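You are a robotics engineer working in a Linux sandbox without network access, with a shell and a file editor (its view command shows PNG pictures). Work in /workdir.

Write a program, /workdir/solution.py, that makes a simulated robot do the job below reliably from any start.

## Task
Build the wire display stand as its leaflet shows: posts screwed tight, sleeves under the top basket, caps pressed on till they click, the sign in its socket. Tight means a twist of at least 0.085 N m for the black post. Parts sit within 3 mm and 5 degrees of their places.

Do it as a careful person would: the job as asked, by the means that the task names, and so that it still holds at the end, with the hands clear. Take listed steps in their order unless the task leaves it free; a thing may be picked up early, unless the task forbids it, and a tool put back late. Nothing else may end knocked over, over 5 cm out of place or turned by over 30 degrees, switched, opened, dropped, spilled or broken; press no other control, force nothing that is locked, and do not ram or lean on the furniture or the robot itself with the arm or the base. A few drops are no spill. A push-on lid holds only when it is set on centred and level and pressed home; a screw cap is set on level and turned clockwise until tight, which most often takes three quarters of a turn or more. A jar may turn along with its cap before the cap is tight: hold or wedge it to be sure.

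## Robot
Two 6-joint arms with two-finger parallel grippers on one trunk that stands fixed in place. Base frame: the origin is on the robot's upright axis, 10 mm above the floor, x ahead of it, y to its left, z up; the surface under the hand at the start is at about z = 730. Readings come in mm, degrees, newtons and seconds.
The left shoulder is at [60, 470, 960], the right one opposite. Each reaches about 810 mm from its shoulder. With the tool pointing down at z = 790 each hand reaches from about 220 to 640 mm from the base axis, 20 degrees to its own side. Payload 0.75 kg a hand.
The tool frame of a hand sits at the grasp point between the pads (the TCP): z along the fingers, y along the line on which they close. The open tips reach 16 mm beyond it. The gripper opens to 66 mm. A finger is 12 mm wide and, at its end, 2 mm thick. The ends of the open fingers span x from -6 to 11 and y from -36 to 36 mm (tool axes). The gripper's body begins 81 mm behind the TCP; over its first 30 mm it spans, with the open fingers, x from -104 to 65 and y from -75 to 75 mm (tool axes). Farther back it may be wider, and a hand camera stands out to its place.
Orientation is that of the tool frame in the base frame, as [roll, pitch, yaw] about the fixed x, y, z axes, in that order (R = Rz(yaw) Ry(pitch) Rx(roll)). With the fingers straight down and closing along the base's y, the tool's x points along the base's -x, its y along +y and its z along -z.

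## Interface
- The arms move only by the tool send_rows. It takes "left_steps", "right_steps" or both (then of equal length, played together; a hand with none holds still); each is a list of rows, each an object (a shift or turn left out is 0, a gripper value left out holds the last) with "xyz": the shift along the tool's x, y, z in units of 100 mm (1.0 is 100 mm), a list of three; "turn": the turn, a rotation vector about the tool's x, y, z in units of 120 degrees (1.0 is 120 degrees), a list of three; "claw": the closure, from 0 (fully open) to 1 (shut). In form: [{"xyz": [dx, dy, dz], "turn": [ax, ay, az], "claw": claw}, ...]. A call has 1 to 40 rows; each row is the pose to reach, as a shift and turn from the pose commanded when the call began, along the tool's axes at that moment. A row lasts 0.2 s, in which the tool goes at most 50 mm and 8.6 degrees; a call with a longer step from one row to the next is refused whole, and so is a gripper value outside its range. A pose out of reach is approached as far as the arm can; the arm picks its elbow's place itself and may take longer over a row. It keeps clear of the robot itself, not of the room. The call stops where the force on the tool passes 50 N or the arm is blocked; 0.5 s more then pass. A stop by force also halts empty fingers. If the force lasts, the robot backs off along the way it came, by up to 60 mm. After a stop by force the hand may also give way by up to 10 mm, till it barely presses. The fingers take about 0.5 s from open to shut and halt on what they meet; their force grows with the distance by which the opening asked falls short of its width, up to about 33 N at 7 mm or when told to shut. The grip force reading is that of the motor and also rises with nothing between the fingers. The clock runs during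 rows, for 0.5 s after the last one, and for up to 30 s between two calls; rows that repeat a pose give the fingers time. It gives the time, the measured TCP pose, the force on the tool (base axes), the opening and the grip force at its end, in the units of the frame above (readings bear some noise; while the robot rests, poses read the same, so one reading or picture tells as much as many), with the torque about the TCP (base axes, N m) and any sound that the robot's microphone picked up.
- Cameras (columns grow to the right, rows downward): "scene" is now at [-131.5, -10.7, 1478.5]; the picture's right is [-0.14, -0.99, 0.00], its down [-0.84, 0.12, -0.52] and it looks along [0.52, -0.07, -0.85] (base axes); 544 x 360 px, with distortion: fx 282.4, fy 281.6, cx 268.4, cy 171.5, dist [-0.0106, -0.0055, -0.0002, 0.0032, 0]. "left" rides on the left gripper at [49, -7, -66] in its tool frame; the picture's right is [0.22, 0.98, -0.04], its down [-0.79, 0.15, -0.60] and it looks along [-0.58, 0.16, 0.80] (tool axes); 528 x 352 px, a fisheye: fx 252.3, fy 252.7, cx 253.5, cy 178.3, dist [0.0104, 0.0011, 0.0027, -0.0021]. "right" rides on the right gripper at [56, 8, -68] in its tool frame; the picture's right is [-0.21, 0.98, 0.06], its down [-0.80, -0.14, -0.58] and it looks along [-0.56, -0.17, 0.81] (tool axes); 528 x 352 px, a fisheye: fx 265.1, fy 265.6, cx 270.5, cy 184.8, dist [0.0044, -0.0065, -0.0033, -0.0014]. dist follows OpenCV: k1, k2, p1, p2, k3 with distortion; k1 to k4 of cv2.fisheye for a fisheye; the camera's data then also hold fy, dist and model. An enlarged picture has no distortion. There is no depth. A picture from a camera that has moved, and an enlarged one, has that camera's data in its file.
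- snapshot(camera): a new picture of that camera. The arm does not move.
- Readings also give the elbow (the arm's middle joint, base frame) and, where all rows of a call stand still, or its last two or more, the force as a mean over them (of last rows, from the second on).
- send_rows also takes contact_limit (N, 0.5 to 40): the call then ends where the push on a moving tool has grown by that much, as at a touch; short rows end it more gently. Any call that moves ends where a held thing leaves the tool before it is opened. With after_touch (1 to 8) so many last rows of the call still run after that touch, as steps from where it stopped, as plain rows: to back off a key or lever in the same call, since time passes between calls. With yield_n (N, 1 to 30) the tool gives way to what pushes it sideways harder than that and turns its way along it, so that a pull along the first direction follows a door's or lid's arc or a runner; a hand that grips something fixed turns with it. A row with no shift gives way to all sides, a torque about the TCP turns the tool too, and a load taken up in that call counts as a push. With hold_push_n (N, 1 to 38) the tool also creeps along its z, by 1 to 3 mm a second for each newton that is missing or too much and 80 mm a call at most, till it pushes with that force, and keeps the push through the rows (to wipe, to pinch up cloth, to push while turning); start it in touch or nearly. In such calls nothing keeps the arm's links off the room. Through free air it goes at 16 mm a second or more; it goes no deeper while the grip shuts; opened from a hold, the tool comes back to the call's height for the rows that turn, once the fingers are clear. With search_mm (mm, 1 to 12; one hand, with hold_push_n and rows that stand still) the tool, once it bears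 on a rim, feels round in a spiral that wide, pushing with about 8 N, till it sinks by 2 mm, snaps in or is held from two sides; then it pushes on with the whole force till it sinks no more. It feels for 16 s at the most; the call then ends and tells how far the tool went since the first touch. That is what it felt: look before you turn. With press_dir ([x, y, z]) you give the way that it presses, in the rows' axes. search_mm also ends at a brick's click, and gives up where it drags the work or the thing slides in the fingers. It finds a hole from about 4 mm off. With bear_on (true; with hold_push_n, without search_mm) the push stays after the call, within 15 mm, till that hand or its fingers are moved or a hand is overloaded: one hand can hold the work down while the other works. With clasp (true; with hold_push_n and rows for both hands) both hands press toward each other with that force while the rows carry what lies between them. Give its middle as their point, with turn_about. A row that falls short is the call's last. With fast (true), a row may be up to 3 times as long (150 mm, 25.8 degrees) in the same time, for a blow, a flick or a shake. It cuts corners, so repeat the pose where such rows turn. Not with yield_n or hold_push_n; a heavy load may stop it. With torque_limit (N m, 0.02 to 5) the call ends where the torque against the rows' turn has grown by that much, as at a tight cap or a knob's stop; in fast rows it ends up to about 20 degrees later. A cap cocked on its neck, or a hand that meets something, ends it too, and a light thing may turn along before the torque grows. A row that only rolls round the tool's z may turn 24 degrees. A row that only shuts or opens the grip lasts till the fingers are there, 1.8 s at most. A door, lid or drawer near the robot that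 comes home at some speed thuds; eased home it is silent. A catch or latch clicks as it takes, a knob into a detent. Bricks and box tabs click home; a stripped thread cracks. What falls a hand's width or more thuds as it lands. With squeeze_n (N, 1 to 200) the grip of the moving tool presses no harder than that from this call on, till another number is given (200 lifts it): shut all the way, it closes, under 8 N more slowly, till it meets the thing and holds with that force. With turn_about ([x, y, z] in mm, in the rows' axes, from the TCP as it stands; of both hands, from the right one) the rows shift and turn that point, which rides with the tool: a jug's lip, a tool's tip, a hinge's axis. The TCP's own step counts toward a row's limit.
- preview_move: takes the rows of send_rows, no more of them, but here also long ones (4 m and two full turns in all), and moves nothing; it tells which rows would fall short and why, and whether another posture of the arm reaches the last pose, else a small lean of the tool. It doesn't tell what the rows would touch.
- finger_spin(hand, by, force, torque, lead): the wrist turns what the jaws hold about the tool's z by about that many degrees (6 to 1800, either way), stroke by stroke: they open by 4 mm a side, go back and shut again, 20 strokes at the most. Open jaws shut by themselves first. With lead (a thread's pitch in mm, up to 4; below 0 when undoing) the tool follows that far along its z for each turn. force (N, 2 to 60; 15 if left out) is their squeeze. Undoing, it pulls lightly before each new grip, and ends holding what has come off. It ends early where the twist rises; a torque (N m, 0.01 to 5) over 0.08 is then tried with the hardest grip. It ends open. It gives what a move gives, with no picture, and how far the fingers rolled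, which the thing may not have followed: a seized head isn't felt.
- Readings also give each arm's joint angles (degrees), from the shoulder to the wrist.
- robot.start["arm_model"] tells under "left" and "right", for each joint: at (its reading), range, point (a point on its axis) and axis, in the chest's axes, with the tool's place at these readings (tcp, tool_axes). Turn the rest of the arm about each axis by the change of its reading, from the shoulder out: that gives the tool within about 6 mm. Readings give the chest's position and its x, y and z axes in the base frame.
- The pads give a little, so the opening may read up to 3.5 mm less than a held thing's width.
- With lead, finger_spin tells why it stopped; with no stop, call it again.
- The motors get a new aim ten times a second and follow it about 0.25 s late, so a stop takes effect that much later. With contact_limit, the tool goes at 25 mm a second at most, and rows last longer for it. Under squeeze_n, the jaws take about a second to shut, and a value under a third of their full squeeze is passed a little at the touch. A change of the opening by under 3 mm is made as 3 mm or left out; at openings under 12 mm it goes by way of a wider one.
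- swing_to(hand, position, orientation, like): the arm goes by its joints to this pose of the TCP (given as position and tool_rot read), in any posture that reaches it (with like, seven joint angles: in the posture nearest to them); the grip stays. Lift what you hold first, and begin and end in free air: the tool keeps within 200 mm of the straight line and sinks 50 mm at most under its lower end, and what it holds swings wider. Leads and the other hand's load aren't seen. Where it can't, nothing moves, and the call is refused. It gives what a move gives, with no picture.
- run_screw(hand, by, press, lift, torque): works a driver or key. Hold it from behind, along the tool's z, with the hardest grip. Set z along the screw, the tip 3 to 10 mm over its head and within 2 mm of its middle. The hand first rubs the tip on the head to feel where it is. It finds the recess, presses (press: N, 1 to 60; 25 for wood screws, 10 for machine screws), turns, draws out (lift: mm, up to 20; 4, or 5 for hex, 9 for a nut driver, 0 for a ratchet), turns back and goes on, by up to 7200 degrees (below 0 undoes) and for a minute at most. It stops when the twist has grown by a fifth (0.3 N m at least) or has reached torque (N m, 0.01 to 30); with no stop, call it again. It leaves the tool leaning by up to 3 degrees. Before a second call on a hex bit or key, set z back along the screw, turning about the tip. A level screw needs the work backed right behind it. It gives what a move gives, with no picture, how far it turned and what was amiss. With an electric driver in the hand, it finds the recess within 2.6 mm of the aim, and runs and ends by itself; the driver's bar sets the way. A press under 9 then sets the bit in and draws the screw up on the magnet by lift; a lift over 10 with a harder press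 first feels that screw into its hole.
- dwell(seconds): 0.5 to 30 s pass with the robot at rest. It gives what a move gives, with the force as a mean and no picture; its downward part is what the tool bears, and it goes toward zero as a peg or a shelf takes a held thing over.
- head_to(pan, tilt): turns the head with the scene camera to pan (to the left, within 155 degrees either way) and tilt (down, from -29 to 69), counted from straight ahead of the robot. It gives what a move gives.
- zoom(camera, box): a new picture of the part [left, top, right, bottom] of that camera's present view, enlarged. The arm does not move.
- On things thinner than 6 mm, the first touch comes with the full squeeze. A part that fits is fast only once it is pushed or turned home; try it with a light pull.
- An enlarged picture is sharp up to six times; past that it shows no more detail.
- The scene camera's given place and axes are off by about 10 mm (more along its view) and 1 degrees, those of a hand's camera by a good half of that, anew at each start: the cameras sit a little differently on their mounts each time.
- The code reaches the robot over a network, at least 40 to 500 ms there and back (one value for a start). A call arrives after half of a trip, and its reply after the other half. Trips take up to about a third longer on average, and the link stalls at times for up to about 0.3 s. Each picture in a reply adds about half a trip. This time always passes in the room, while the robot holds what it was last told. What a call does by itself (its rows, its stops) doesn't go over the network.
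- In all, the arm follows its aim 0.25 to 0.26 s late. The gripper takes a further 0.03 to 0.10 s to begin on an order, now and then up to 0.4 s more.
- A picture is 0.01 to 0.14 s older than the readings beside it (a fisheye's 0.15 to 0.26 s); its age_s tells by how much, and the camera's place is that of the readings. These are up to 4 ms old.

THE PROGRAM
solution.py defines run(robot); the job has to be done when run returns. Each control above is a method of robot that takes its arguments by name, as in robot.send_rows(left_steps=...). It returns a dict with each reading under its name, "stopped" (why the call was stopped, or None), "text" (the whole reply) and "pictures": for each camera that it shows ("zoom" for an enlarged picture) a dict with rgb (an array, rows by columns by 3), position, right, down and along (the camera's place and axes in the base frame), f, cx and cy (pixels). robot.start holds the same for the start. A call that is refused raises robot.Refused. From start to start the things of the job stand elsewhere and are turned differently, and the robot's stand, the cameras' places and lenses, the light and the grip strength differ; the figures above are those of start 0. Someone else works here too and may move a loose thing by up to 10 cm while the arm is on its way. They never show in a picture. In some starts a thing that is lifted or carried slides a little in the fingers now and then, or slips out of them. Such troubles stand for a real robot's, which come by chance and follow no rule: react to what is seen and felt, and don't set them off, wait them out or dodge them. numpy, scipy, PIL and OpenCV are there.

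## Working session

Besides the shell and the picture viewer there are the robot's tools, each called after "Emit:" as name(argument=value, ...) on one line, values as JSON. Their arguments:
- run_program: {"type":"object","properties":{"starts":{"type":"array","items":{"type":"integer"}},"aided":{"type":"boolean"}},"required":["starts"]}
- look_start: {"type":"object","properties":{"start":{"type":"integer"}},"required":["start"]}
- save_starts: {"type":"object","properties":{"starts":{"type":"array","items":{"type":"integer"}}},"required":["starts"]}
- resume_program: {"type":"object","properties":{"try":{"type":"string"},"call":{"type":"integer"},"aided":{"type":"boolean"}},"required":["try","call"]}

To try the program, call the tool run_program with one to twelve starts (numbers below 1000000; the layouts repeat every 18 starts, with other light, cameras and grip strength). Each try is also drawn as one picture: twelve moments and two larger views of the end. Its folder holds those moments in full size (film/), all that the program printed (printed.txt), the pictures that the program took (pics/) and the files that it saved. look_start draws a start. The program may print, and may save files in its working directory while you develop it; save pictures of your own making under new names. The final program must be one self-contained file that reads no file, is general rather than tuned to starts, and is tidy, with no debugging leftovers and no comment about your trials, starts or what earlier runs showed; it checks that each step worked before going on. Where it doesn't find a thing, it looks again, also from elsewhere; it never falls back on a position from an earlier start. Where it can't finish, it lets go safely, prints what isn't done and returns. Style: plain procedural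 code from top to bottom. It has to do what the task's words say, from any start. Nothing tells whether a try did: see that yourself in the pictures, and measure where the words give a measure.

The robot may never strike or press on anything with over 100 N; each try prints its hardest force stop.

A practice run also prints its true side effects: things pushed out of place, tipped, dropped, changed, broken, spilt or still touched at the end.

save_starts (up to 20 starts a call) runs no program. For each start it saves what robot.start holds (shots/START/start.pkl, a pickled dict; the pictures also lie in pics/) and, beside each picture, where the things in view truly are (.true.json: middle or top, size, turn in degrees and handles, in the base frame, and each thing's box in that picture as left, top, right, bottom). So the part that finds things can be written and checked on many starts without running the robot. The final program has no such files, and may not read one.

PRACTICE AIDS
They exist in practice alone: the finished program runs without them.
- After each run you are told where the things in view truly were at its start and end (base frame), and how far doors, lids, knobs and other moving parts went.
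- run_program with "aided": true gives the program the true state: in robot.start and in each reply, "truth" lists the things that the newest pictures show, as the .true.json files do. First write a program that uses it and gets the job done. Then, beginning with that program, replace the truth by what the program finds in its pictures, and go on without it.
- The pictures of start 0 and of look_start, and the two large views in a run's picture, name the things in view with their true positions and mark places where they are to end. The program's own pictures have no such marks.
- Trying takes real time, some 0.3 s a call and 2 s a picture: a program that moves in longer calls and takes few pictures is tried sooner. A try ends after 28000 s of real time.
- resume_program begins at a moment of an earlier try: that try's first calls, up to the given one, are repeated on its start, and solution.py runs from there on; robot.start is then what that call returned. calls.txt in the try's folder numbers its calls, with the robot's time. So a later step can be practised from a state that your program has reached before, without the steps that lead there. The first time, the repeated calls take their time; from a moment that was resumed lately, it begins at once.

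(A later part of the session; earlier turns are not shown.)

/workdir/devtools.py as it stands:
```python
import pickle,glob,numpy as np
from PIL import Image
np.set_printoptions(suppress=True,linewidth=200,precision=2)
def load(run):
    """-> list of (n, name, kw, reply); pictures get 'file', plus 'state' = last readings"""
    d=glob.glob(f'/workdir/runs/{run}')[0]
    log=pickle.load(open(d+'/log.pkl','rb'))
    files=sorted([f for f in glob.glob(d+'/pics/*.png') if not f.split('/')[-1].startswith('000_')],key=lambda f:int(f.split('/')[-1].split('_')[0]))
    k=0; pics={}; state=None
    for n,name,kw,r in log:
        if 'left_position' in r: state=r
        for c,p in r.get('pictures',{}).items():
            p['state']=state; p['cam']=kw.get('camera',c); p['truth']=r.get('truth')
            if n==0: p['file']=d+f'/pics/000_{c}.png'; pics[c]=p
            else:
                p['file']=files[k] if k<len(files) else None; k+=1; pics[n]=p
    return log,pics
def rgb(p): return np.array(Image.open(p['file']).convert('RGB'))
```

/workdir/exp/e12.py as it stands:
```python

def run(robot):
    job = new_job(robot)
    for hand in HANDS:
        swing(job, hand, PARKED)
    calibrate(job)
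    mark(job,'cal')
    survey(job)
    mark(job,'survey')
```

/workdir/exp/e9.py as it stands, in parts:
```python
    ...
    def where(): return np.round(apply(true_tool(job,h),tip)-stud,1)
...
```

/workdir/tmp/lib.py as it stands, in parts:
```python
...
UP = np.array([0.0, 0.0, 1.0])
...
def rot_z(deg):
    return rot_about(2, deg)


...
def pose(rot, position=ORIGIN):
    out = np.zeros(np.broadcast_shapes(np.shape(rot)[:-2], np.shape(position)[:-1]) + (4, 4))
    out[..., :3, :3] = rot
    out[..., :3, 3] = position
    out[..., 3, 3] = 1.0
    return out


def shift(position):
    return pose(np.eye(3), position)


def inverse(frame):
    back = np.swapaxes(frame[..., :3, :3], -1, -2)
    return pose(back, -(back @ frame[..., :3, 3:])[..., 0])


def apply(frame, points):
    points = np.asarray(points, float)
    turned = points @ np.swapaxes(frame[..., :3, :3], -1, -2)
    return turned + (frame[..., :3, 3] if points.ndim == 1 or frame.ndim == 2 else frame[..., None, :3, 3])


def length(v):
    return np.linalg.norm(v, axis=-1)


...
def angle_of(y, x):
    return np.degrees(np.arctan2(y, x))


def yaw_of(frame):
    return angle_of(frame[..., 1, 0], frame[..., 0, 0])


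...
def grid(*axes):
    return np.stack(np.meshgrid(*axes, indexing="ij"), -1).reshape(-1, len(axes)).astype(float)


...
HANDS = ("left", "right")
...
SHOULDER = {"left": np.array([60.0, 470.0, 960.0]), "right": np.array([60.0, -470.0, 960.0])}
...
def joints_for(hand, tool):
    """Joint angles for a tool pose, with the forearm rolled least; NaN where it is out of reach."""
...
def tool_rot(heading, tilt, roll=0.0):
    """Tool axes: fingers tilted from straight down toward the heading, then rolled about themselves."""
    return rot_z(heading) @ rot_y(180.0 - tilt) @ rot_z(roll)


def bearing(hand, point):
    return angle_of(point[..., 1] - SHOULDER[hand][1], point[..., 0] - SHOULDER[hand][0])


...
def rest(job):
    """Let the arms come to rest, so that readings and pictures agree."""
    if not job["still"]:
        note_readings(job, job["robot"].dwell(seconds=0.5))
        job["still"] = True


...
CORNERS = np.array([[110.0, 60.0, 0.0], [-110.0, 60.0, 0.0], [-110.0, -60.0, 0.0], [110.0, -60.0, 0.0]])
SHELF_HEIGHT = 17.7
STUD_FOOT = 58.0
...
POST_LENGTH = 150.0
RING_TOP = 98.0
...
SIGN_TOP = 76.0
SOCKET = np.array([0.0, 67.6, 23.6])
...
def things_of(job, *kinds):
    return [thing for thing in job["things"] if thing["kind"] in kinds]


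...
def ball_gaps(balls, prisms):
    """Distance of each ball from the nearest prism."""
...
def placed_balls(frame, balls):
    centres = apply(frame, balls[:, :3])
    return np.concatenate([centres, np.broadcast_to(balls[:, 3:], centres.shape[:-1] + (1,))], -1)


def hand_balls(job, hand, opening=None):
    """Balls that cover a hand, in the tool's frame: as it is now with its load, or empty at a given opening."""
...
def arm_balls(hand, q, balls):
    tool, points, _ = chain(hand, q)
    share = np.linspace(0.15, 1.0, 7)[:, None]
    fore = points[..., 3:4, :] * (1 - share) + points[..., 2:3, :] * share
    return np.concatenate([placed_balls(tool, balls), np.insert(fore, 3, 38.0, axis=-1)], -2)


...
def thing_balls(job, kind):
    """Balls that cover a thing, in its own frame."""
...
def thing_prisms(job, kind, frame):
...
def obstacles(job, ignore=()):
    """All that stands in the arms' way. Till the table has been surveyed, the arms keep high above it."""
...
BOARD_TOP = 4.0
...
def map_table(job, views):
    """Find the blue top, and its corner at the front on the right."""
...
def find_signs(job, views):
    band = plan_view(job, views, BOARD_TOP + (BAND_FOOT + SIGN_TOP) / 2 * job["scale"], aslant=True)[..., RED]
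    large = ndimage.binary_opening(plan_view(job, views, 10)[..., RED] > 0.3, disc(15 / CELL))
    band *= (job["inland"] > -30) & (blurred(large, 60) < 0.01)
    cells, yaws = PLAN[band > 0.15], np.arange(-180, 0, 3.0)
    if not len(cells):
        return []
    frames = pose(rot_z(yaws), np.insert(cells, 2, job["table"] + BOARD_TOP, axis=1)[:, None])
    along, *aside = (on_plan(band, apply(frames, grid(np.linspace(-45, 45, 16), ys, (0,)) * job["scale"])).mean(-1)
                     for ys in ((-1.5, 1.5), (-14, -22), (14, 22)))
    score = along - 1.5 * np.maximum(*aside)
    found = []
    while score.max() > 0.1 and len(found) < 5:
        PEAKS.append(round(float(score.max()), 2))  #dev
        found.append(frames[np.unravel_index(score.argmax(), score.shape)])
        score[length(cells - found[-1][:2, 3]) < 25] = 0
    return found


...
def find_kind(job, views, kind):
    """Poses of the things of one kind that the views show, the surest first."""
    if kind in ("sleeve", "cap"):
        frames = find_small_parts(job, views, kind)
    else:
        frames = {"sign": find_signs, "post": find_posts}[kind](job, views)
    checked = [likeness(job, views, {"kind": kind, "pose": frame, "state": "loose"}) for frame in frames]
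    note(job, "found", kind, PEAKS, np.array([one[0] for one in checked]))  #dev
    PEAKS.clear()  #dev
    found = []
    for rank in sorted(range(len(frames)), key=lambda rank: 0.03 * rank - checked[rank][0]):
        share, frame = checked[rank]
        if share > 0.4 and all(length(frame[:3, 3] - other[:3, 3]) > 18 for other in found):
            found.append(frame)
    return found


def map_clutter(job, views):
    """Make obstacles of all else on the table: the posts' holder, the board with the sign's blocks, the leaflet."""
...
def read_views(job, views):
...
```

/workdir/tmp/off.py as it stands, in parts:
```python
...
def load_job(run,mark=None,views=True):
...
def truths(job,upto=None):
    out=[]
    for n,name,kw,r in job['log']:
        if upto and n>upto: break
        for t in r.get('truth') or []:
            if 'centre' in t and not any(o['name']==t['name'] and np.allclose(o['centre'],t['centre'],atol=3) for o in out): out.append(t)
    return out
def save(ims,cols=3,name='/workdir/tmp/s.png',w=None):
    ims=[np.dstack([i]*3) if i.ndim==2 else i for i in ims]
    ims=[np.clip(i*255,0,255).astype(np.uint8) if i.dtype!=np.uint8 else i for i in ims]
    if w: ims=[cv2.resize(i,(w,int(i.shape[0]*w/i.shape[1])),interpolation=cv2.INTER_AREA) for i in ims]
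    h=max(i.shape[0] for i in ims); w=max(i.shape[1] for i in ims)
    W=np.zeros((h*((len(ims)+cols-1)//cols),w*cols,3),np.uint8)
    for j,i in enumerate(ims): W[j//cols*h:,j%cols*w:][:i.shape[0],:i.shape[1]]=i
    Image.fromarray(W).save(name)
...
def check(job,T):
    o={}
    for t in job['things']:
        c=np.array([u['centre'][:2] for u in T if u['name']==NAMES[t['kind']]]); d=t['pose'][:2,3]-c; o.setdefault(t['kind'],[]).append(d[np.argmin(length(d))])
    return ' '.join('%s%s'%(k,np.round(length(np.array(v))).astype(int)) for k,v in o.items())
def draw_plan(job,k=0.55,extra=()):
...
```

Emit:
run_program(starts=[10,11,12,13,14,15,16,17], aided=true)

```text
start 10: the program ran to its end; ended at 190 s after 163 calls; force stops 0; side effects: none; picture: runs/022_start10/film.png
truly, at the start (base frame, mm): stand base middle [595.0, 23.0, 770.0], turned -90.0 degrees; top basket middle [415.0, 7.0, 750.0], turned -85.0 degrees; price sign middle [561.0, -214.0, 779.0], turned -81.0 degrees; tapered sleeve middle [649.0, -133.0, 751.0], turned 158.0 degrees; tapered sleeve middle [674.0, -209.0, 751.0], turned -18.0 degrees; tapered sleeve middle [545.0, -306.0, 751.0], turned 118.0 degrees; tapered sleeve middle [482.0, -254.0, 754.0], turned 50.0 degrees; black post middle [462.0, 270.0, 815.0], turned 25.0 degrees; post cap middle [444.0, -229.0, 750.0], turned 56.0 degrees; black post middle [512.0, 250.0, 815.0], turned 102.0 degrees; post cap middle [347.0, -248.0, 746.0], turned 101.0 degrees; black post middle [561.0, 230.0, 815.0], turned -110.0 degrees; post cap middle [483.0, -144.0, 746.0], turned 95.0 degrees; black post middle [611.0, 210.0, 815.0], turned 105.0 degrees; post cap middle [658.0, -256.0, 746.0], turned -144.0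 degrees; post holder middle [536.0, 240.0, 753.0], turned -112.0 degrees
truly, at the end (base frame, mm): stand base middle [595.0, 23.0, 770.0], turned -90.0 degrees; top basket middle [415.0, 7.0, 750.0], turned -85.0 degrees; price sign middle [561.0, -214.0, 779.0], turned -81.0 degrees; tapered sleeve middle [649.0, -133.0, 751.0], turned 158.0 degrees; tapered sleeve middle [674.0, -209.0, 751.0], turned -18.0 degrees; tapered sleeve middle [545.0, -306.0, 751.0], turned 118.0 degrees; tapered sleeve middle [482.0, -254.0, 754.0], turned 50.0 degrees; black post middle [462.0, 270.0, 815.0], turned 25.0 degrees; post cap middle [444.0, -229.0, 750.0], turned 56.0 degrees; black post middle [512.0, 250.0, 815.0], turned 102.0 degrees; post cap middle [347.0, -248.0, 746.0], turned 101.0 degrees; black post middle [561.0, 230.0, 815.0], turned -110.0 degrees; post cap middle [483.0, -144.0, 746.0], turned 95.0 degrees; black post middle [611.0, 210.0, 815.0], turned 105.0 degrees; post cap middle [658.0, -256.0, 746.0], turned -144.0 degrees; post holder middle [536.0, 240.0, 753.0], turned -112.0 degrees
real 174 s, cpu 24 s

start 11: the program ran to its end; ended at 146 s after 139 calls; force stops 0; side effects: none; picture: runs/022_start11/film.png
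truly, at the start (base frame, mm): stand base middle [605.0, 48.0, 769.0], turned -69.0 degrees; top basket middle [437.0, -24.0, 749.0], turned -80.0 degrees; price sign middle [564.0, -195.0, 777.0], turned -82.0 degrees; tapered sleeve middle [358.0, -173.0, 750.0], turned 127.0 degrees; tapered sleeve middle [556.0, -307.0, 750.0], turned 83.0 degrees; tapered sleeve middle [728.0, -229.0, 750.0], turned -113.0 degrees; tapered sleeve middle [650.0, -186.0, 750.0], turned 7.0 degrees; black post middle [487.0, 225.0, 811.0], turned -49.0 degrees; post cap middle [439.0, -318.0, 745.0], turned -118.0 degrees; black post middle [532.0, 250.0, 811.0], turned 119.0 degrees; post cap middle [650.0, -261.0, 745.0], turned -64.0 degrees; black post middle [576.0, 274.0, 811.0], turned -15.0 degrees; post cap middle [390.0, -331.0, 745.0], turned -80.0 degrees; black post middle [621.0, 299.0, 811.0], turned 42.0 degrees; post cap middle [323.0, 29.0, 745.0], turned 122.0 degrees; price block middle [351.0, 533.0, 757.0], turned -115.0 degrees
truly, at the end (base frame, mm): stand base middle [605.0, 48.0, 769.0], turned -69.0 degrees; top basket middle [437.0, -24.0, 749.0], turned -80.0 degrees; price sign middle [564.0, -195.0, 777.0], turned -82.0 degrees; tapered sleeve middle [358.0, -173.0, 750.0], turned 127.0 degrees; tapered sleeve middle [556.0, -307.0, 750.0], turned 83.0 degrees; tapered sleeve middle [728.0, -229.0, 750.0], turned -113.0 degrees; black post middle [487.0, 225.0, 811.0], turned -49.0 degrees; post cap middle [439.0, -318.0, 745.0], turned -118.0 degrees; black post middle [532.0, 250.0, 811.0], turned 119.0 degrees; post cap middle [650.0, -261.0, 745.0], turned -64.0 degrees; black post middle [576.0, 274.0, 811.0], turned -15.0 degrees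; post cap middle [390.0, -331.0, 745.0], turned -80.0 degrees; black post middle [621.0, 299.0, 811.0], turned 42.0 degrees; post cap middle [323.0, 29.0, 745.0], turned 122.0 degrees; post holder middle [554.0, 262.0, 753.0], turned -61.0 degrees; folded orange t-shirt middle [518.0, 513.0, 767.0]
real 152 s, cpu 25 s

start 12: the program ran to its end; ended at 219 s after 137 calls; force stops 0; side effects: none; picture: runs/022_start12/film.png
truly, at the start (base frame, mm): stand base middle [595.0, 123.0, 762.0], turned -111.0 degrees; top basket middle [408.0, 116.0, 742.0], turned -96.0 degrees; price sign middle [523.0, -126.0, 770.0], turned -104.0 degrees; tapered sleeve middle [310.0, 175.0, 743.0], turned -68.0 degrees; tapered sleeve middle [631.0, -108.0, 743.0], turned -79.0 degrees; tapered sleeve middle [334.0, -190.0, 743.0], turned 31.0 degrees; tapered sleeve middle [594.0, -81.0, 743.0], turned 68.0 degrees; black post middle [457.0, 288.0, 805.0], turned 30.0 degrees; post cap middle [473.0, -135.0, 742.0], turned -139.0 degrees; black post middle [507.0, 302.0, 805.0], turned 58.0 degrees; post cap middle [322.0, -24.0, 739.0], turned 15.0 degrees; black post middle [556.0, 316.0, 805.0], turned -82.0 degrees; post cap middle [392.0, -194.0, 739.0], turned 113.0 degrees; black post middle [605.0, 330.0, 805.0], turned 124.0 degrees; post cap middle [426.0, -55.0, 742.0], turned -15.0 degrees; post holder middle [531.0, 309.0, 746.0], turned -74.0 degrees
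truly, at the end (base frame, mm): stand base middle [595.0, 123.0, 762.0], turned -111.0 degrees; top basket middle [408.0, 116.0, 742.0], turned -96.0 degrees; price sign middle [523.0, -126.0, 770.0], turned -104.0 degrees; tapered sleeve middle [310.0, 175.0, 743.0], turned -68.0 degrees; tapered sleeve middle [631.0, -108.0, 743.0], turned -79.0 degrees; tapered sleeve middle [594.0, -81.0, 743.0], turned 68.0 degrees; black post middle [457.0, 288.0, 805.0], turned 30.0 degrees; post cap middle [473.0, -135.0, 742.0], turned -139.0 degrees; black post middle [507.0, 302.0, 805.0], turned 58.0 degrees; post cap middle [322.0, -24.0, 739.0], turned 15.0 degrees; black post middle [556.0, 316.0, 805.0], turned -82.0 degrees; black post middle [605.0, 330.0, 805.0], turned 124.0 degrees; post cap middle [426.0, -55.0, 742.0], turned -15.0 degrees; post holder middle [531.0, 309.0, 746.0], turned -74.0 degrees; desk lamp middle [466.0, -412.0, 1119.0], turned -138.0 degrees; desk lamp switch middle [479.0, -497.0, 913.0], slid to -0.0 (shut 0.0, open 2.0)
truly, parts that move: desk lamp switch slides from 0 (shut) to 2 (open) mm: -0 at the start, -0 to -0 on the way, -0 at the end
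real 179 s, cpu 21 s

start 13: the program ran to its end; ended at 174 s after 136 calls; force stops 0; side effects: none; picture: runs/022_start13/film.png
truly, at the start (base frame, mm): stand base middle [614.0, 131.0, 767.0], turned -88.0 degrees; top basket middle [449.0, 120.0, 746.0], turned -89.0 degrees; price sign middle [547.0, -102.0, 775.0], turned -94.0 degrees; tapered sleeve middle [658.0, -117.0, 747.0], turned 61.0 degrees; tapered sleeve middle [375.0, -113.0, 751.0], turned -173.0 degrees; tapered sleeve middle [319.0, -113.0, 747.0], turned 162.0 degrees; tapered sleeve middle [331.0, -196.0, 747.0], turned 105.0 degrees; black post middle [439.0, 399.0, 811.0], turned -174.0 degrees; post cap middle [502.0, -200.0, 742.0], turned 46.0 degrees; black post middle [484.0, 371.0, 811.0], turned 84.0 degrees; post cap middle [381.0, -170.0, 742.0], turned 165.0 degrees; black post middle [528.0, 342.0, 811.0], turned -141.0 degrees; post cap middle [440.0, -58.0, 746.0], turned 138.0 degrees; black post middle [573.0, 313.0, 811.0], turned 51.0 degrees; post cap middle [444.0, -124.0, 746.0], turned 173.0 degrees; post holder middle [506.0, 356.0, 750.0], turned -123.0 degrees
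truly, at the end (base frame, mm): stand base middle [614.0, 131.0, 767.0], turned -88.0 degrees; top basket middle [449.0, 120.0, 746.0], turned -89.0 degrees; price sign middle [547.0, -102.0, 775.0], turned -94.0 degrees; tapered sleeve middle [658.0, -117.0, 747.0], turned 61.0 degrees; tapered sleeve middle [375.0, -113.0, 751.0], turned -173.0 degrees; tapered sleeve middle [319.0, -113.0, 747.0], turned 162.0 degrees; black post middle [439.0, 399.0, 811.0], turned -174.0 degrees; black post middle [484.0, 371.0, 811.0], turned 84.0 degrees; black post middle [528.0, 342.0, 811.0], turned -141.0 degrees; post cap middle [440.0, -58.0, 746.0], turned 138.0 degrees; black post middle [573.0, 313.0, 811.0], turned 51.0 degrees; post cap middle [444.0, -124.0, 746.0], turned 173.0 degrees; post holder middle [506.0, 356.0, 750.0], turned -123.0 degrees; desk lamp middle [507.0, -429.0, 1122.0], turned -136.0 degrees; red tray middle [448.0, 552.0, 741.0], turned -90.0 degrees; desk lamp switch middle [523.0, -513.0, 916.0], slid to -0.0 (shut 0.0, open 2.0)
truly, parts that move: desk lamp switch slides from 0 (shut) to 2 (open) mm: -0 at the start, -0 to -0 on the way, -0 at the end
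real 164 s, cpu 22 s

start 14: the program ran to its end; ended at 170 s after 133 calls; force stops 0; side effects: none; picture: runs/022_start14/film.png
truly, at the start (base frame, mm): stand base middle [620.0, 67.0, 776.0], turned -92.0 degrees; top basket middle [452.0, 80.0, 755.0], turned -96.0 degrees; price sign middle [565.0, -192.0, 785.0], turned -105.0 degrees; tapered sleeve middle [345.0, -96.0, 756.0], turned -46.0 degrees; tapered sleeve middle [689.0, -186.0, 756.0], turned -19.0 degrees; tapered sleeve middle [656.0, -114.0, 756.0], turned 27.0 degrees; tapered sleeve middle [502.0, -263.0, 756.0], turned 37.0 degrees; black post middle [493.0, 306.0, 821.0], turned -3.0 degrees; post cap middle [355.0, -244.0, 751.0], turned -41.0 degrees; black post middle [547.0, 306.0, 821.0], turned -110.0 degrees; post cap middle [419.0, -149.0, 755.0], turned -146.0 degrees; black post middle [601.0, 306.0, 821.0], turned -130.0 degrees; post cap middle [622.0, -258.0, 751.0], turned 45.0 degrees; black post middle [656.0, 307.0, 821.0], turned -83.0 degrees; desk lamp middle [524.0, -414.0, 1131.0], turned -108.0 degrees; cork parts board middle [487.0, -172.0, 752.0], turned -105.0 degrees
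truly, at the end (base frame, mm): stand base middle [620.0, 67.0, 776.0], turned -92.0 degrees; top basket middle [452.0, 80.0, 755.0], turned -96.0 degrees; price sign middle [565.0, -192.0, 785.0], turned -105.0 degrees; tapered sleeve middle [345.0, -96.0, 756.0], turned -46.0 degrees; tapered sleeve middle [689.0, -186.0, 756.0], turned -19.0 degrees; tapered sleeve middle [656.0, -114.0, 756.0], turned 27.0 degrees; black post middle [493.0, 306.0, 821.0], turned -3.0 degrees; black post middle [547.0, 306.0, 821.0], turned -110.0 degrees; post cap middle [419.0, -149.0, 755.0], turned -146.0 degrees; black post middle [601.0, 306.0, 821.0], turned -130.0 degrees; black post middle [656.0, 307.0, 821.0], turned -83.0 degrees; post holder middle [574.0, 306.0, 759.0], turned -90.0 degrees; desk lamp middle [524.0, -414.0, 1131.0], turned -108.0 degrees; desk lamp switch middle [578.0, -480.0, 925.0], slid to -0.0 (shut 0.0, open 2.0); folded orange t-shirt middle [697.0, 549.0, 773.0]; red tray middle [461.0, 561.0, 749.0], turned -117.0 degrees
truly, parts that move: desk lamp switch slides from 0 (shut) to 2 (open) mm: -0 at the start, -0 to -0 on the way, -0 at the end
real 166 s, cpu 24 s

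start 15: the program ran to its end; ended at 218 s after 133 calls; force stops 0; side effects: none; picture: runs/022_start15/film.png
truly, at the start (base frame, mm): stand base middle [601.0, 73.0, 782.0], turned -87.0 degrees; top basket middle [414.0, 76.0, 760.0], turned -96.0 degrees; price sign middle [552.0, -131.0, 790.0], turned -91.0 degrees; tapered sleeve middle [348.0, -222.0, 761.0], turned 110.0 degrees; tapered sleeve middle [628.0, -136.0, 761.0], turned -91.0 degrees; tapered sleeve middle [477.0, -80.0, 765.0], turned 117.0 degrees; tapered sleeve middle [594.0, -230.0, 761.0], turned 25.0 degrees; black post middle [438.0, 334.0, 827.0], turned -82.0 degrees; post cap middle [338.0, -128.0, 757.0], turned -159.0 degrees; black post middle [485.0, 307.0, 827.0], turned 164.0 degrees; post cap middle [392.0, -172.0, 760.0], turned 57.0 degrees; black post middle [533.0, 279.0, 827.0], turned 63.0 degrees; post cap middle [391.0, -248.0, 757.0], turned -150.0 degrees; black post middle [580.0, 252.0, 827.0], turned 105.0 degrees; post cap middle [447.0, -227.0, 757.0], turned 41.0 degrees; cork parts board middle [472.0, -130.0, 757.0], turned -91.0 degrees
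truly, at the end (base frame, mm): stand base middle [601.0, 73.0, 782.0], turned -87.0 degrees; top basket middle [414.0, 76.0, 760.0], turned -96.0 degrees; price sign middle [552.0, -131.0, 790.0], turned -91.0 degrees; tapered sleeve middle [348.0, -222.0, 761.0], turned 110.0 degrees; tapered sleeve middle [628.0, -136.0, 761.0], turned -91.0 degrees; tapered sleeve middle [477.0, -80.0, 765.0], turned 117.0 degrees; tapered sleeve middle [594.0, -230.0, 761.0], turned 25.0 degrees; black post middle [438.0, 334.0, 827.0], turned -82.0 degrees; post cap middle [338.0, -128.0, 757.0], turned -159.0 degrees; black post middle [485.0, 307.0, 827.0], turned 164.0 degrees; post cap middle [392.0, -172.0, 760.0], turned 57.0 degrees; black post middle [533.0, 279.0, 827.0], turned 63.0 degrees; post cap middle [391.0, -248.0, 757.0], turned -150.0 degrees; black post middle [580.0, 252.0, 827.0], turned 105.0 degrees; post cap middle [447.0, -227.0, 757.0], turned 41.0 degrees; post holder middle [509.0, 293.0, 764.0], turned -120.0 degrees
real 178 s, cpu 22 s

start 16: the program ran to its end; ended at 149 s after 132 calls; force stops 0; side effects: none; picture: runs/022_start16/film.png
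truly, at the start (base frame, mm): stand base middle [618.0, -111.0, 774.0], turned -110.0 degrees; top basket middle [450.0, -95.0, 754.0], turned -103.0 degrees; price sign middle [529.0, -288.0, 781.0], turned -90.0 degrees; tapered sleeve middle [337.0, -140.0, 755.0], turned 176.0 degrees; tapered sleeve middle [643.0, -355.0, 755.0], turned -76.0 degrees; tapered sleeve middle [605.0, -325.0, 755.0], turned -111.0 degrees; tapered sleeve middle [440.0, -371.0, 755.0], turned 42.0 degrees; black post middle [453.0, 198.0, 816.0], turned -25.0 degrees; post cap middle [479.0, -382.0, 750.0], turned -57.0 degrees; black post middle [503.0, 194.0, 816.0], turned -84.0 degrees; post cap middle [615.0, -264.0, 750.0], turned -34.0 degrees; black post middle [554.0, 190.0, 816.0], turned 34.0 degrees; post cap middle [562.0, -266.0, 752.0], turned -125.0 degrees; black post middle [605.0, 186.0, 816.0], turned 1.0 degrees; post cap middle [326.0, -264.0, 750.0], turned 157.0 degrees; desk lamp middle [495.0, -540.0, 1130.0], turned -137.0 degrees
truly, at the end (base frame, mm): stand base middle [618.0, -111.0, 774.0], turned -110.0 degrees; top basket middle [450.0, -95.0, 754.0], turned -103.0 degrees; price sign middle [529.0, -288.0, 781.0], turned -90.0 degrees; tapered sleeve middle [337.0, -140.0, 755.0], turned 176.0 degrees; tapered sleeve middle [643.0, -355.0, 755.0], turned -76.0 degrees; tapered sleeve middle [605.0, -325.0, 755.0], turned -111.0 degrees; tapered sleeve middle [440.0, -371.0, 755.0], turned 42.0 degrees; black post middle [453.0, 198.0, 816.0], turned -25.0 degrees; post cap middle [479.0, -382.0, 750.0], turned -57.0 degrees; black post middle [503.0, 194.0, 816.0], turned -84.0 degrees; black post middle [554.0, 190.0, 816.0], turned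 34.0 degrees; post cap middle [562.0, -266.0, 752.0], turned -125.0 degrees; black post middle [605.0, 186.0, 816.0], turned 1.0 degrees; post cap middle [326.0, -264.0, 750.0], turned 157.0 degrees; post holder middle [529.0, 192.0, 757.0], turned -95.0 degrees; folded orange t-shirt middle [607.0, 430.0, 772.0]
real 147 s, cpu 21 s

start 17: the program ran to its end; ended at 294 s after 194 calls; force stops 0; side effects: none; picture: runs/022_start17/film.png
truly, at the start (base frame, mm): stand base middle [577.0, 52.0, 778.0], turned -85.0 degrees; top basket middle [389.0, 58.0, 757.0], turned 88.0 degrees; price sign middle [544.0, -185.0, 786.0], turned -95.0 degrees; tapered sleeve middle [496.0, -172.0, 762.0], turned -156.0 degrees; tapered sleeve middle [564.0, -273.0, 758.0], turned -171.0 degrees; tapered sleeve middle [452.0, -213.0, 762.0], turned -113.0 degrees; tapered sleeve middle [403.0, -284.0, 758.0], turned 66.0 degrees; black post middle [387.0, 260.0, 822.0], turned -100.0 degrees; post cap middle [368.0, -255.0, 753.0], turned -62.0 degrees; black post middle [440.0, 260.0, 822.0], turned 34.0 degrees; post cap middle [327.0, -207.0, 753.0], turned -125.0 degrees; black post middle [493.0, 260.0, 822.0], turned 153.0 degrees; post cap middle [331.0, -279.0, 753.0], turned -173.0 degrees; black post middle [547.0, 259.0, 822.0], turned -134.0 degrees; post cap middle [630.0, -141.0, 753.0], turned -172.0 degrees; cork parts board middle [466.0, -178.0, 754.0], turned -95.0 degrees
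truly, at the end (base frame, mm): stand base middle [577.0, 52.0, 778.0], turned -85.0 degrees; top basket middle [389.0, 58.0, 757.0], turned 88.0 degrees; price sign middle [544.0, -185.0, 786.0], turned -95.0 degrees; tapered sleeve middle [496.0, -172.0, 762.0], turned -156.0 degrees; tapered sleeve middle [564.0, -273.0, 758.0], turned -171.0 degrees; tapered sleeve middle [452.0, -213.0, 762.0], turned -113.0 degrees; tapered sleeve middle [403.0, -284.0, 758.0], turned 66.0 degrees; black post middle [387.0, 260.0, 822.0], turned -100.0 degrees; post cap middle [368.0, -255.0, 753.0], turned -62.0 degrees; black post middle [440.0, 260.0, 822.0], turned 34.0 degrees; post cap middle [327.0, -207.0, 753.0], turned -125.0 degrees; black post middle [493.0, 260.0, 822.0], turned 153.0 degrees; post cap middle [331.0, -279.0, 753.0], turned -173.0 degrees; black post middle [547.0, 259.0, 822.0], turned -134.0 degrees; post holder middle [467.0, 260.0, 761.0], turned -90.0 degrees; desk lamp middle [497.0, -496.0, 1134.0], turned -58.0 degrees
truly, parts that move: desk lamp switch slides from 0 (shut) to 2 (open) mm: -0 at the start, -0 to -0 on the way, -0 at the end
real 250 s, cpu 36 s
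```

```bash
cd /workdir
cat > tmp/mkjobs.py <<'E'
from off import *
J={}
for s in range(18):
    run=('020' if s<2 else '021' if s<10 else '022')+'_start%d'%s
    job=load_job(run,'survey' if s>1 else None,views=s<10); job['verbose']=0
    T=truths(job,job['n'])
    if s<10:
        map_table(job,job['views']); read_views(job,job['views']); job['surveyed']=True; job['middle']=job['base']['pose'][1,3]
        if s==4:
            things_of(job,'sign')[0]['pose'][:2,3]=529,-214; map_clutter(job,job['views'])
    else:
        print(s,check(job,T),'z %.1f'%(job['table']-[t for t in T if t['name']=='stand base'][0]['foot_top_z'][0]),*[' '.join(l.split('[')[1].split()[3:]) for l in open(f'runs/{run}/notes.txt') if ' cal ' in l])
    job['truth']=T
    for k in ('pic','log','ex','views'): job.pop(k)
    J[s]=job
pickle.dump(J,open('tmp/jobs.pkl','wb'))
E
python tmp/mkjobs.py; grep found runs/022_start17/notes.txt | cut -c1-120; grep -h "found post" runs/022_start1[0-6]/notes.txt; grep -c shelves runs/022*/notes.txt | tr '\n' ' '; grep -hE "refus|stop|reach" runs/022*/notes.txt | head -5
```

```text
158 found sign [0.51, 0.37, 0.36, 0.21, 0.18] [0.95 0.62 0.59 0.13 0.31]
158 found post [0.54, 0.44, 0.43, 0.41] [0.52 0.37 0.38 0.64]
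158 found sleeve [0.88, 0.8, 0.72, 0.56, 0.35] [0.51 0.82 0.8  0.58 0.  ]
158 found cap [0.96, 0.94, 0.93, 0.92] [0.74 0.74 0.77 0.75]
194 found sign [0.49, 0.39, 0.34, 0.17, 0.15] [0.98 0.67 0.78 0.36 0.21]
194 found post [0.57, 0.51, 0.46, 0.41] [0.64 0.62 0.58 0.54]
194 found sleeve [0.85, 0.75, 0.69, 0.61] [0.54 0.82 0.82 0.71]
194 found cap [0.97, 0.96, 0.96, 0.95] [0.74 0.76 0.78 0.72]
163 found post [0.6, 0.52, 0.41, 0.38] [0.58 0.71 0.5  0.44]
139 found post [0.67, 0.47, 0.43, 0.38] [0.48 0.72 0.5  0.76]
137 found post [0.73, 0.63, 0.6, 0.6] [0.74 0.7  0.61 0.59]
136 found post [0.8, 0.61, 0.59, 0.47] [0.7  0.66 0.64 0.62]
133 found post [0.72, 0.6, 0.55, 0.54] [0.77 0.67 0.69 0.7 ]
133 found post [0.65, 0.51, 0.49, 0.41] [0.65 0.44 0.47 0.58]
132 found post [0.78, 0.61, 0.6, 0.56] [0.58 0.62 0.77 0.7 ]
runs/022_start10/notes.txt:1 runs/022_start11/notes.txt:1 runs/022_start12/notes.txt:1 runs/022_start13/notes.txt:1 runs/022_start14/notes.txt:2 runs/022_start15/notes.txt:1 runs/022_start16/notes.txt:1 runs/022_start17/notes.txt:4 Traceback (most recent call last):
  File "/workdir/tmp/mkjobs.py", line 8, in <module>
    map_table(job,job['views']); read_views(job,job['views']); job['surveyed']=True; job['middle']=job['base']['pose'][1,3]
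    ~~~~~~~~~^^^^^^^^^^^^^^^^^^
  File "/workdir/tmp/lib.py", line 1210, in map_table
    blue = ndimage.binary_opening(plan_view(job, views, 0)[..., BLUE] > 0.4)
                                  ~~~~~~~~~^^^^^^^^^^^^^^^
  File "/workdir/tmp/lib.py", line 1174, in plan_view
    past_side_table = apply(inverse(job["corner"]), points + sight * (160 - height) / sight[..., 2:])[..., 1] > -20
                                    ~~~^^^^^^^^^^
KeyError: 'corner'
```

```bash
cd /workdir && sed -i "s/    if s<10:/    if s<10:\n        job.setdefault('corner',shift([290.,-280,0]))/" tmp/mkjobs.py && python tmp/mkjobs.py; grep shelves runs/022_start17/notes.txt; cat > tmp/t3.py <<'E'
from off import *
J=pickle.load(open('tmp/jobs.pkl','rb'))
save([draw_plan(J[s],0.45) for s in range(10,18)],4)
E
python tmp/t3.py
```

```text
10 base[2] basket[2] sign[4] post[2 3 8 8] sleeve[3 3 2 4] cap[1 3 2 2] z 1.6 0.89 0.44 0.67] 0.52 0.35 0.52]
11 base[3] basket[2] sign[1] post[2 3 2 1] sleeve[1 1 1 2] cap[2 3 2 1] z -0.4 0.28 0.29 0.52] 0.46 0.23 0.27]
12 base[9] basket[7] sign[8] post[ 9 10 10 10] sleeve[3 7 6 8] cap[8 5 7 5] z -0.4 0.62 0.19 0.3 ] 0.45 0.24 1.38]
13 base[6] basket[6] sign[5] post[6 7 7 8] sleeve[3 5 7 4] cap[ 6  5 10  6] z -0.7 0.24 0.57 0.23] 0.48 0.32 0.48]
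14 base[8] basket[7] sign[5] post[ 9 13  9 13] sleeve[ 6  9 10  9] cap[5 7 6 7] z 1.0 0.91 0.26 0.36] 0.43 0.26 0.32]
15 base[5] basket[5] sign[6] post[5 6 7 8] sleeve[ 5 10 10  8] cap[5 4 2 5] z 0.7 0.26 0.31 0.3 ] 0.27 0.24 0.34]
16 base[1] basket[1] sign[29] post[2 2 3 4] sleeve[1 2 4 4] cap[0 1 1 2] z 3.0 0.14 0.22 0.38] 0.21 0.2 0.26]
17 base[2] basket[2] sign[3] post[2 4 2 3] sleeve[1 1 2 1] cap[2 2 2 2] z -1.0 0.43 0.24 0.36] 0.54 0.38 0.77]
5 shelves [(0.64, 299), (0.58, 343)]
8 shelves [(0.79, 515), (0.13, 31)]
11 shelves [(0.43, 226), (0.75, 549)]
17 shelves [(0.85, 555), (0.8, 320)]
```

View /workdir/tmp/s.png

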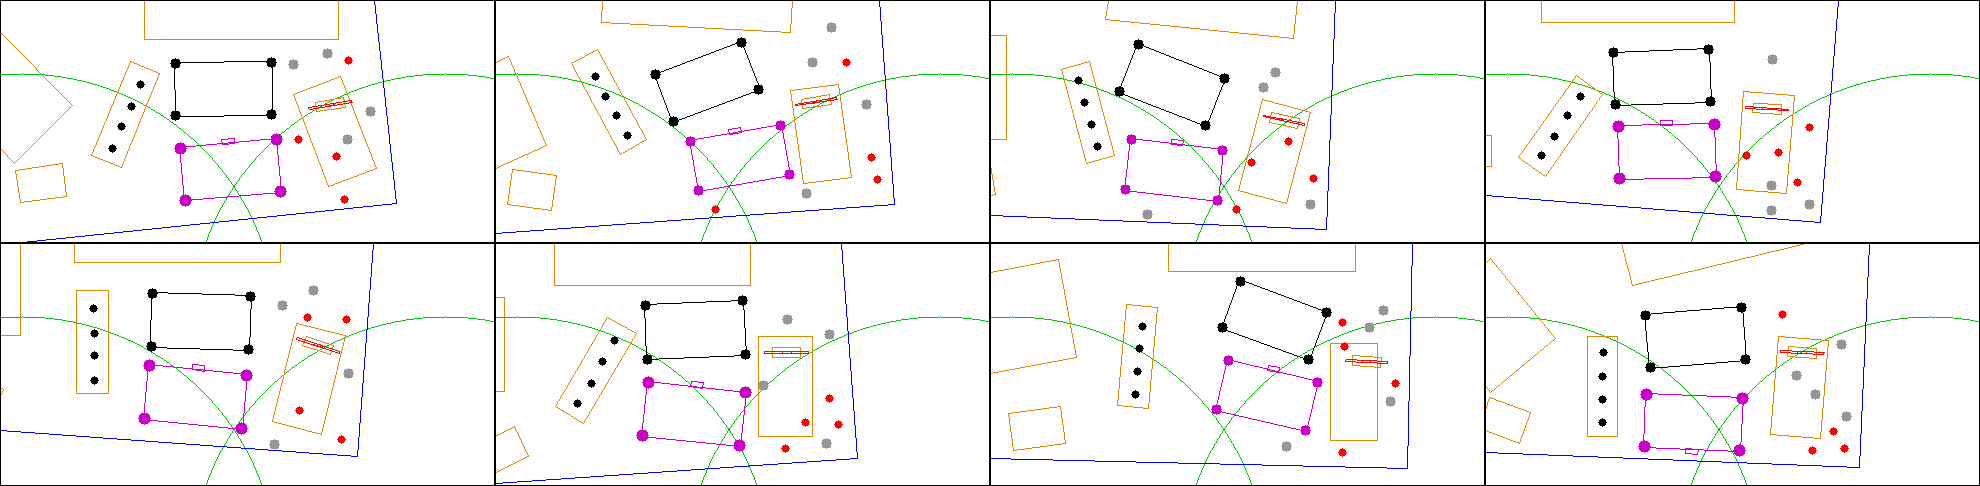

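```bash
cd /workdir && sed -i 's/found\[-1\]\[:2, 3\]) < 25\] = 0/found[-1][:2, 3]) < 70] = 0/; s/if share > 0.4 and all/if share > 0.3 and all/' src/survey.py && cat > build.sh <<'E'
#!/bin/bash
# usage: build.sh main-file   (dev build)
cd /workdir; : > tmp/lib.py
for f in kin motion shapes space world vis calib survey plan skills steps start; do [ -f src/$f.py ] && cat src/$f.py >> tmp/lib.py; done
cat tmp/lib.py "$@" src/devlog.py > solution.py; python -c "import ast;ast.parse(open('solution.py').read())"
E
cat > src/plan.py <<'E'


# ---------------------------------------------------------------- planning how to take and set down things

OPENING = {"post": 38.0, "sleeve": 42.0, "cap": 38.0, "sign": 24.0, "base": 20.0, "basket": 20.0}
STAND_OFF = 45.0
SPIN_PADS = np.array([0.0, 0.0, 6.0])


def seat(job, kind, corner=0, base=None):
    """Where a part sits in the finished stand."""
    shelf = UP * (STUD_FOOT + RING_TOP + 3.1)
    place = {"post": CORNERS[corner] + UP * STUD_FOOT, "sleeve": CORNERS[corner] + UP * (STUD_FOOT + RING_TOP),
             "cap": CORNERS[corner] + UP * (STUD_FOOT + POST_LENGTH - 13), "basket": shelf, "sign": shelf + SOCKET - 21 * UP}
    return (job["base"]["pose"] if base is None else base) @ shift(place[kind] * job["scale"])


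def stand_prisms(job, base):
    frames = [("base", base), ("basket", seat(job, "basket", 0, base))] + [("post", seat(job, "post", k, base)) for k in range(4)]
    return [one for kind, frame in frames for one in thing_prisms(job, kind, frame)]


def holds_of(job, kind):
    """The poses that a thing may have in the tool's frame, and how awkward each is."""
    if kind in ("base", "basket"):
        z = 21.7 + SHELF_HEIGHT * (kind == "base")
        spots = [((x, y, z), heading + (90 if x else 0)) for x, y in ((110, 0), (-110, 0), (0, -60), (0, 60))
                 for heading in (0, 180) if y <= 0 or kind == "base"]
    else:
        spots = [(UP * {"post": POST_LENGTH - 13, "sleeve": 16.5, "cap": 9, "sign": SIGN_TOP - 13}[kind], 0)]
    pads = np.array([2.5, 0, {"post": 6, "sleeve": 7, "cap": 10.5, "sign": 5}.get(kind, -1)])
    tilts = np.arange(-42, 57, 7.0)
    tools = [pose(tool_rot(heading, tilts), np.array(spot) * job["scale"]) @ shift(-pads) for spot, heading in spots]
    return inverse(np.vstack(tools)), np.tile((tilts / 32) ** 2 + (tilts / 42) ** 4, len(spots))


def twins_of(kind):
    """The turns that leave a thing as it was."""
    return pose(rot_z(np.arange(0, 360, {"basket": 360, "base": 180, "sign": 180}.get(kind, 15))))


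def posture_cost(q):
    """How badly a posture suits fine work: a stretched elbow, a straight wrist, a rolled forearm or hand."""
    return (np.maximum(50 - q[..., 2], 0) ** 2 / 300 + np.maximum(30 - np.abs(q[..., 4]), 0) ** 2 / 150
            + (q[..., 3] / 50) ** 2 + (q[..., 5] / 170) ** 2)


def stance_costs(job, hand, kind, tools, lift, prisms):
    """Cost of each tool pose for taking or leaving a thing; infinite where the arm cannot get there, away and up."""
    q = joints_for(hand, np.stack([tools, tools @ shift(-STAND_OFF * UP), shift(lift * UP) @ tools], -3))
    costs = np.full(q.shape[:-2], np.inf)
    good = np.ptp(q, axis=-2).max(-1) < 50
    q = q[good]
    balls = arm_balls(hand, q, hand_balls(job, hand, OPENING[kind]))
    gap = ball_gaps(balls, [one for one in prisms if one[-1] > job["table"] + BOARD_TOP + 1]).min((1, 2), initial=100)
    floor = (balls[:, 0, :, 2] - 1.3 * balls[:, 0, :, 3]).min(-1, initial=2000) - job["table"]
    costs[good] = np.where((gap > 1.5) & (floor > -3), posture_cost(q).max(-1, initial=0) + 50 / (np.abs(gap) + 2) ** 2, np.inf)
    return costs


def hold_costs(job, hand, kind, frame, lift, prisms):
    """For each hold on a thing at this pose, the least cost and the tool pose that has it."""
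    holds, awkward = holds_of(job, kind)
    tools = frame @ twins_of(kind)[:, None] @ inverse(holds)
    costs = stance_costs(job, hand, kind, tools, lift, prisms)
    return costs.min(0) + awkward / 2, tools[costs.argmin(0), np.arange(len(holds))]


def lift_at(job, kind, frame):
    """How far a thing has to rise from this pose to be free."""
    on_stand = frame[2, 3] > job["table"] + 40
    return {"sleeve": 65, "basket": 62, "sign": 35}.get(kind, 22) if on_stand else 42 if kind == "post" else 32


def best_carry(job, kind, frames, prisms, hands=HANDS):
    """The cheapest way to carry a thing from one pose to another: cost, hand, and the tool's pose at the first."""
    choices = []
    for hand in hands:
        (first, tools), (last, _) = (hold_costs(job, hand, kind, frame, lift_at(job, kind, frame), around)
                                     for frame, around in zip(frames, prisms))
        choices.append((np.min(first + last), hand, tools[np.argmin(first + last)]))
    return min(choices, key=lambda choice: choice[0])


def table_room(job, kind, frames, prisms):
    """How far a thing at these poses on the table keeps from the prisms and from the table's edges."""
    balls = placed_balls(frames, thing_balls(job, kind))
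    inland = (apply(inverse(job["corner"]), balls[..., :3])[..., :2].min(-1) - balls[..., 3] + 4)
    return np.minimum(ball_gaps(balls, [one for one in prisms if one[-1] > job["table"] + 1]), inland).min(-1)


def table_spots(job, xs, ys, yaws):
    x, y, yaw = grid(xs, ys, yaws).T
    return pose(rot_z(yaw), np.stack([x, y, np.full_like(x, job["table"])], -1))


def spin_joints(job, hand, posts, rise=0.0):
    """Joint angles that put a hand upright on the top of a post."""
    top = apply(posts, UP * (POST_LENGTH - 13) * job["scale"]) + rise * UP
    return joints_for(hand, pose(tool_rot(bearing(hand, top), 0.0), top) @ shift(-SPIN_PADS))


def spin_costs(job, posts):
    return np.nan_to_num([posture_cost(spin_joints(job, hand, posts, 32.0)) for hand in HANDS], nan=np.inf)


def work_places(job):
    """Poses for the base, best first, at which a hand can stand upright over each of its corners."""
    frames = table_spots(job, np.arange(330, 520, 6), np.arange(-260, 260, 6), np.arange(-115, -64, 5))
    posts = np.stack([seat(job, "post", corner, frames) for corner in range(4)])
    costs = spin_costs(job, posts).min(0).sum(0) + ((yaw_of(frames) + 90) / 25) ** 2
    costs += sum(np.maximum(length(posts[..., :3, 3] - SHOULDER[hand]) - 640, 0) ** 2 / 9000 for hand in HANDS).sum(0)
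    frames, costs = frames[costs < np.inf], costs[costs < np.inf]
    room = table_room(job, "base", frames, obstacles(job, things_of(job, "base", "basket", "sleeve", "cap")))
    frames, costs = frames[room > 6], costs[room > 6] + 60 / room[room > 6] ** 2
    for part in things_of(job, "sleeve", "cap"):
        costs += 1.5 * (table_room(job, "basket", frames, thing_prisms(job, part["kind"], part["pose"])) < 4)
    return frames[np.argsort(costs)], np.sort(costs)
E
./build.sh exp/e12.py; cat > tmp/t7.py <<'E'
from off import *
J=pickle.load(open('tmp/jobs.pkl','rb')); ims=[]
things_of(J[16],'sign')[0]['pose'][:2,3]=529,-288
def d(r,fr):
    c,h,t=r
    if not np.isfinite(c): return '--'
    l=inverse(fr)@t
    return '%s%.1f/%d'%(h[0],c,angle_of(-l[2,0],-l[2,2]))
for s,job in J.items():
    t0=time.time(); F,C=work_places(job)
    if not len(F): print(s,'none'); ims.append(draw_plan(job,0.36)); continue
    f=F[0]; o=[]
    P=obstacles(job,[job['base'],job['basket']])
    o+=['base']+[d(best_carry(job,'base',(job['base']['pose'],f),(P,P),[h]),job['base']['pose']) for h in HANDS]
    o+=['bask']+['%.1f'%hold_costs(job,h,'basket',job['basket']['pose'],32,obstacles(job,[job['basket']]))[0].min() for h in HANDS]
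    S=stand_prisms(job,f)
    o+=['q2']+[np.nanmax([[spin_joints(job,h,seat(job,'post',k,f),32)[2] for h in HANDS] for k in range(4)],1).round()]
    sg=things_of(job,'sign')[0]; P=obstacles(job,job['things'])+S
    o+=['sign',d(best_carry(job,'sign',(sg['pose'],seat(job,'sign',0,f)),(P,P)),sg['pose'])]
    print(s,f[:2,3],yaw_of(f).round(),'%.1f'%C[0],*o,'%.1fs'%(time.time()-t0))
    ims.append(draw_plan(job,0.36,[('base',f,(0,160,160))]))
save(ims,4)
E
python tmp/t7.py
```

```text
0 [408.  28.] -95.0 3.1 base l1.8/20 -- bask 0.1 0.2 q2 [39. 50. 84. 71.] sign -- 0.5s
1 [426.  52.] -105.0 9.4 base l2.3/27 -- bask 0.1 0.6 q2 [28. 35. 82. 58.] sign -- 0.4s
2 [408. -32.] -85.0 8.8 base l0.6/14 -- bask 0.1 inf q2 [49. 35. 70. 84.] sign -- 0.4s
3 [360.  46.] -90.0 2.0 base l0.5/14 -- bask 0.1 0.2 q2 [44. 73. 96. 73.] sign -- 0.5s
4 [372.  -2.] -90.0 1.1 base l1.0/14 r4.4/34 bask 0.1 0.1 q2 [59. 58. 84. 85.] sign r1.7/20 0.6s
5 [390.  -2.] -90.0 1.3 base -- r1.3/20 bask 0.1 0.1 q2 [51. 50. 79. 80.] sign r2.6/27 0.5s
6 [390.  46.] -90.0 5.6 base l1.3/14 -- bask 0.2 0.1 q2 [31. 66. 92. 69.] sign -- 0.5s
7 [396.  22.] -90.0 2.4 base l0.3/7 -- bask 0.0 0.1 q2 [37. 55. 83. 72.] sign -- 0.4s
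8 [ 408. -260.] -105.0 22.2 base -- r0.6/7 bask 1.5 0.1 q2 [ 99.  55.  80. 119.] sign r1.9/-21 0.4s
9 [366.  40.] -90.0 3.8 base l0.5/7 -- bask 0.1 0.6 q2 [43. 69. 92. 73.] sign -- 0.4s
10 [384.  -2.] -85.0 1.5 base l1.8/20 r2.7/27 bask 0.0 0.1 q2 [48. 57. 81. 81.] sign r2.7/27 0.4s
11 [408.  -2.] -90.0 1.8 base l0.8/14 -- bask 0.1 0.1 q2 [45. 44. 76. 77.] sign r2.6/27 0.5s
12 [390.  88.] -105.0 6.8 base l0.9/7 -- bask 0.1 0.3 q2 [25. 65. 96. 55.] sign -- 0.5s
13 [408. 178.] -95.0 12.5 base l1.0/14 -- bask 0.1 0.6 q2 [ 28.  80. 108.  72.] sign -- 0.5s
14 [420.  28.] -95.0 7.2 base l1.0/14 -- bask 0.1 0.2 q2 [25. 40. 80. 67.] sign -- 0.4s
15 [390.  70.] -100.0 6.6 base l1.3/20 -- bask 0.1 0.1 q2 [22. 59. 92. 58.] sign -- 0.4s
16 [384.  -2.] -90.0 1.1 base -- r0.5/7 bask 0.4 0.0 q2 [53. 52. 80. 81.] sign r2.2/-28 0.5s
17 [390.  10.] -90.0 1.6 base l0.9/7 r4.0/34 bask 0.1 0.1 q2 [46. 53. 82. 77.] sign -- 0.5s
```

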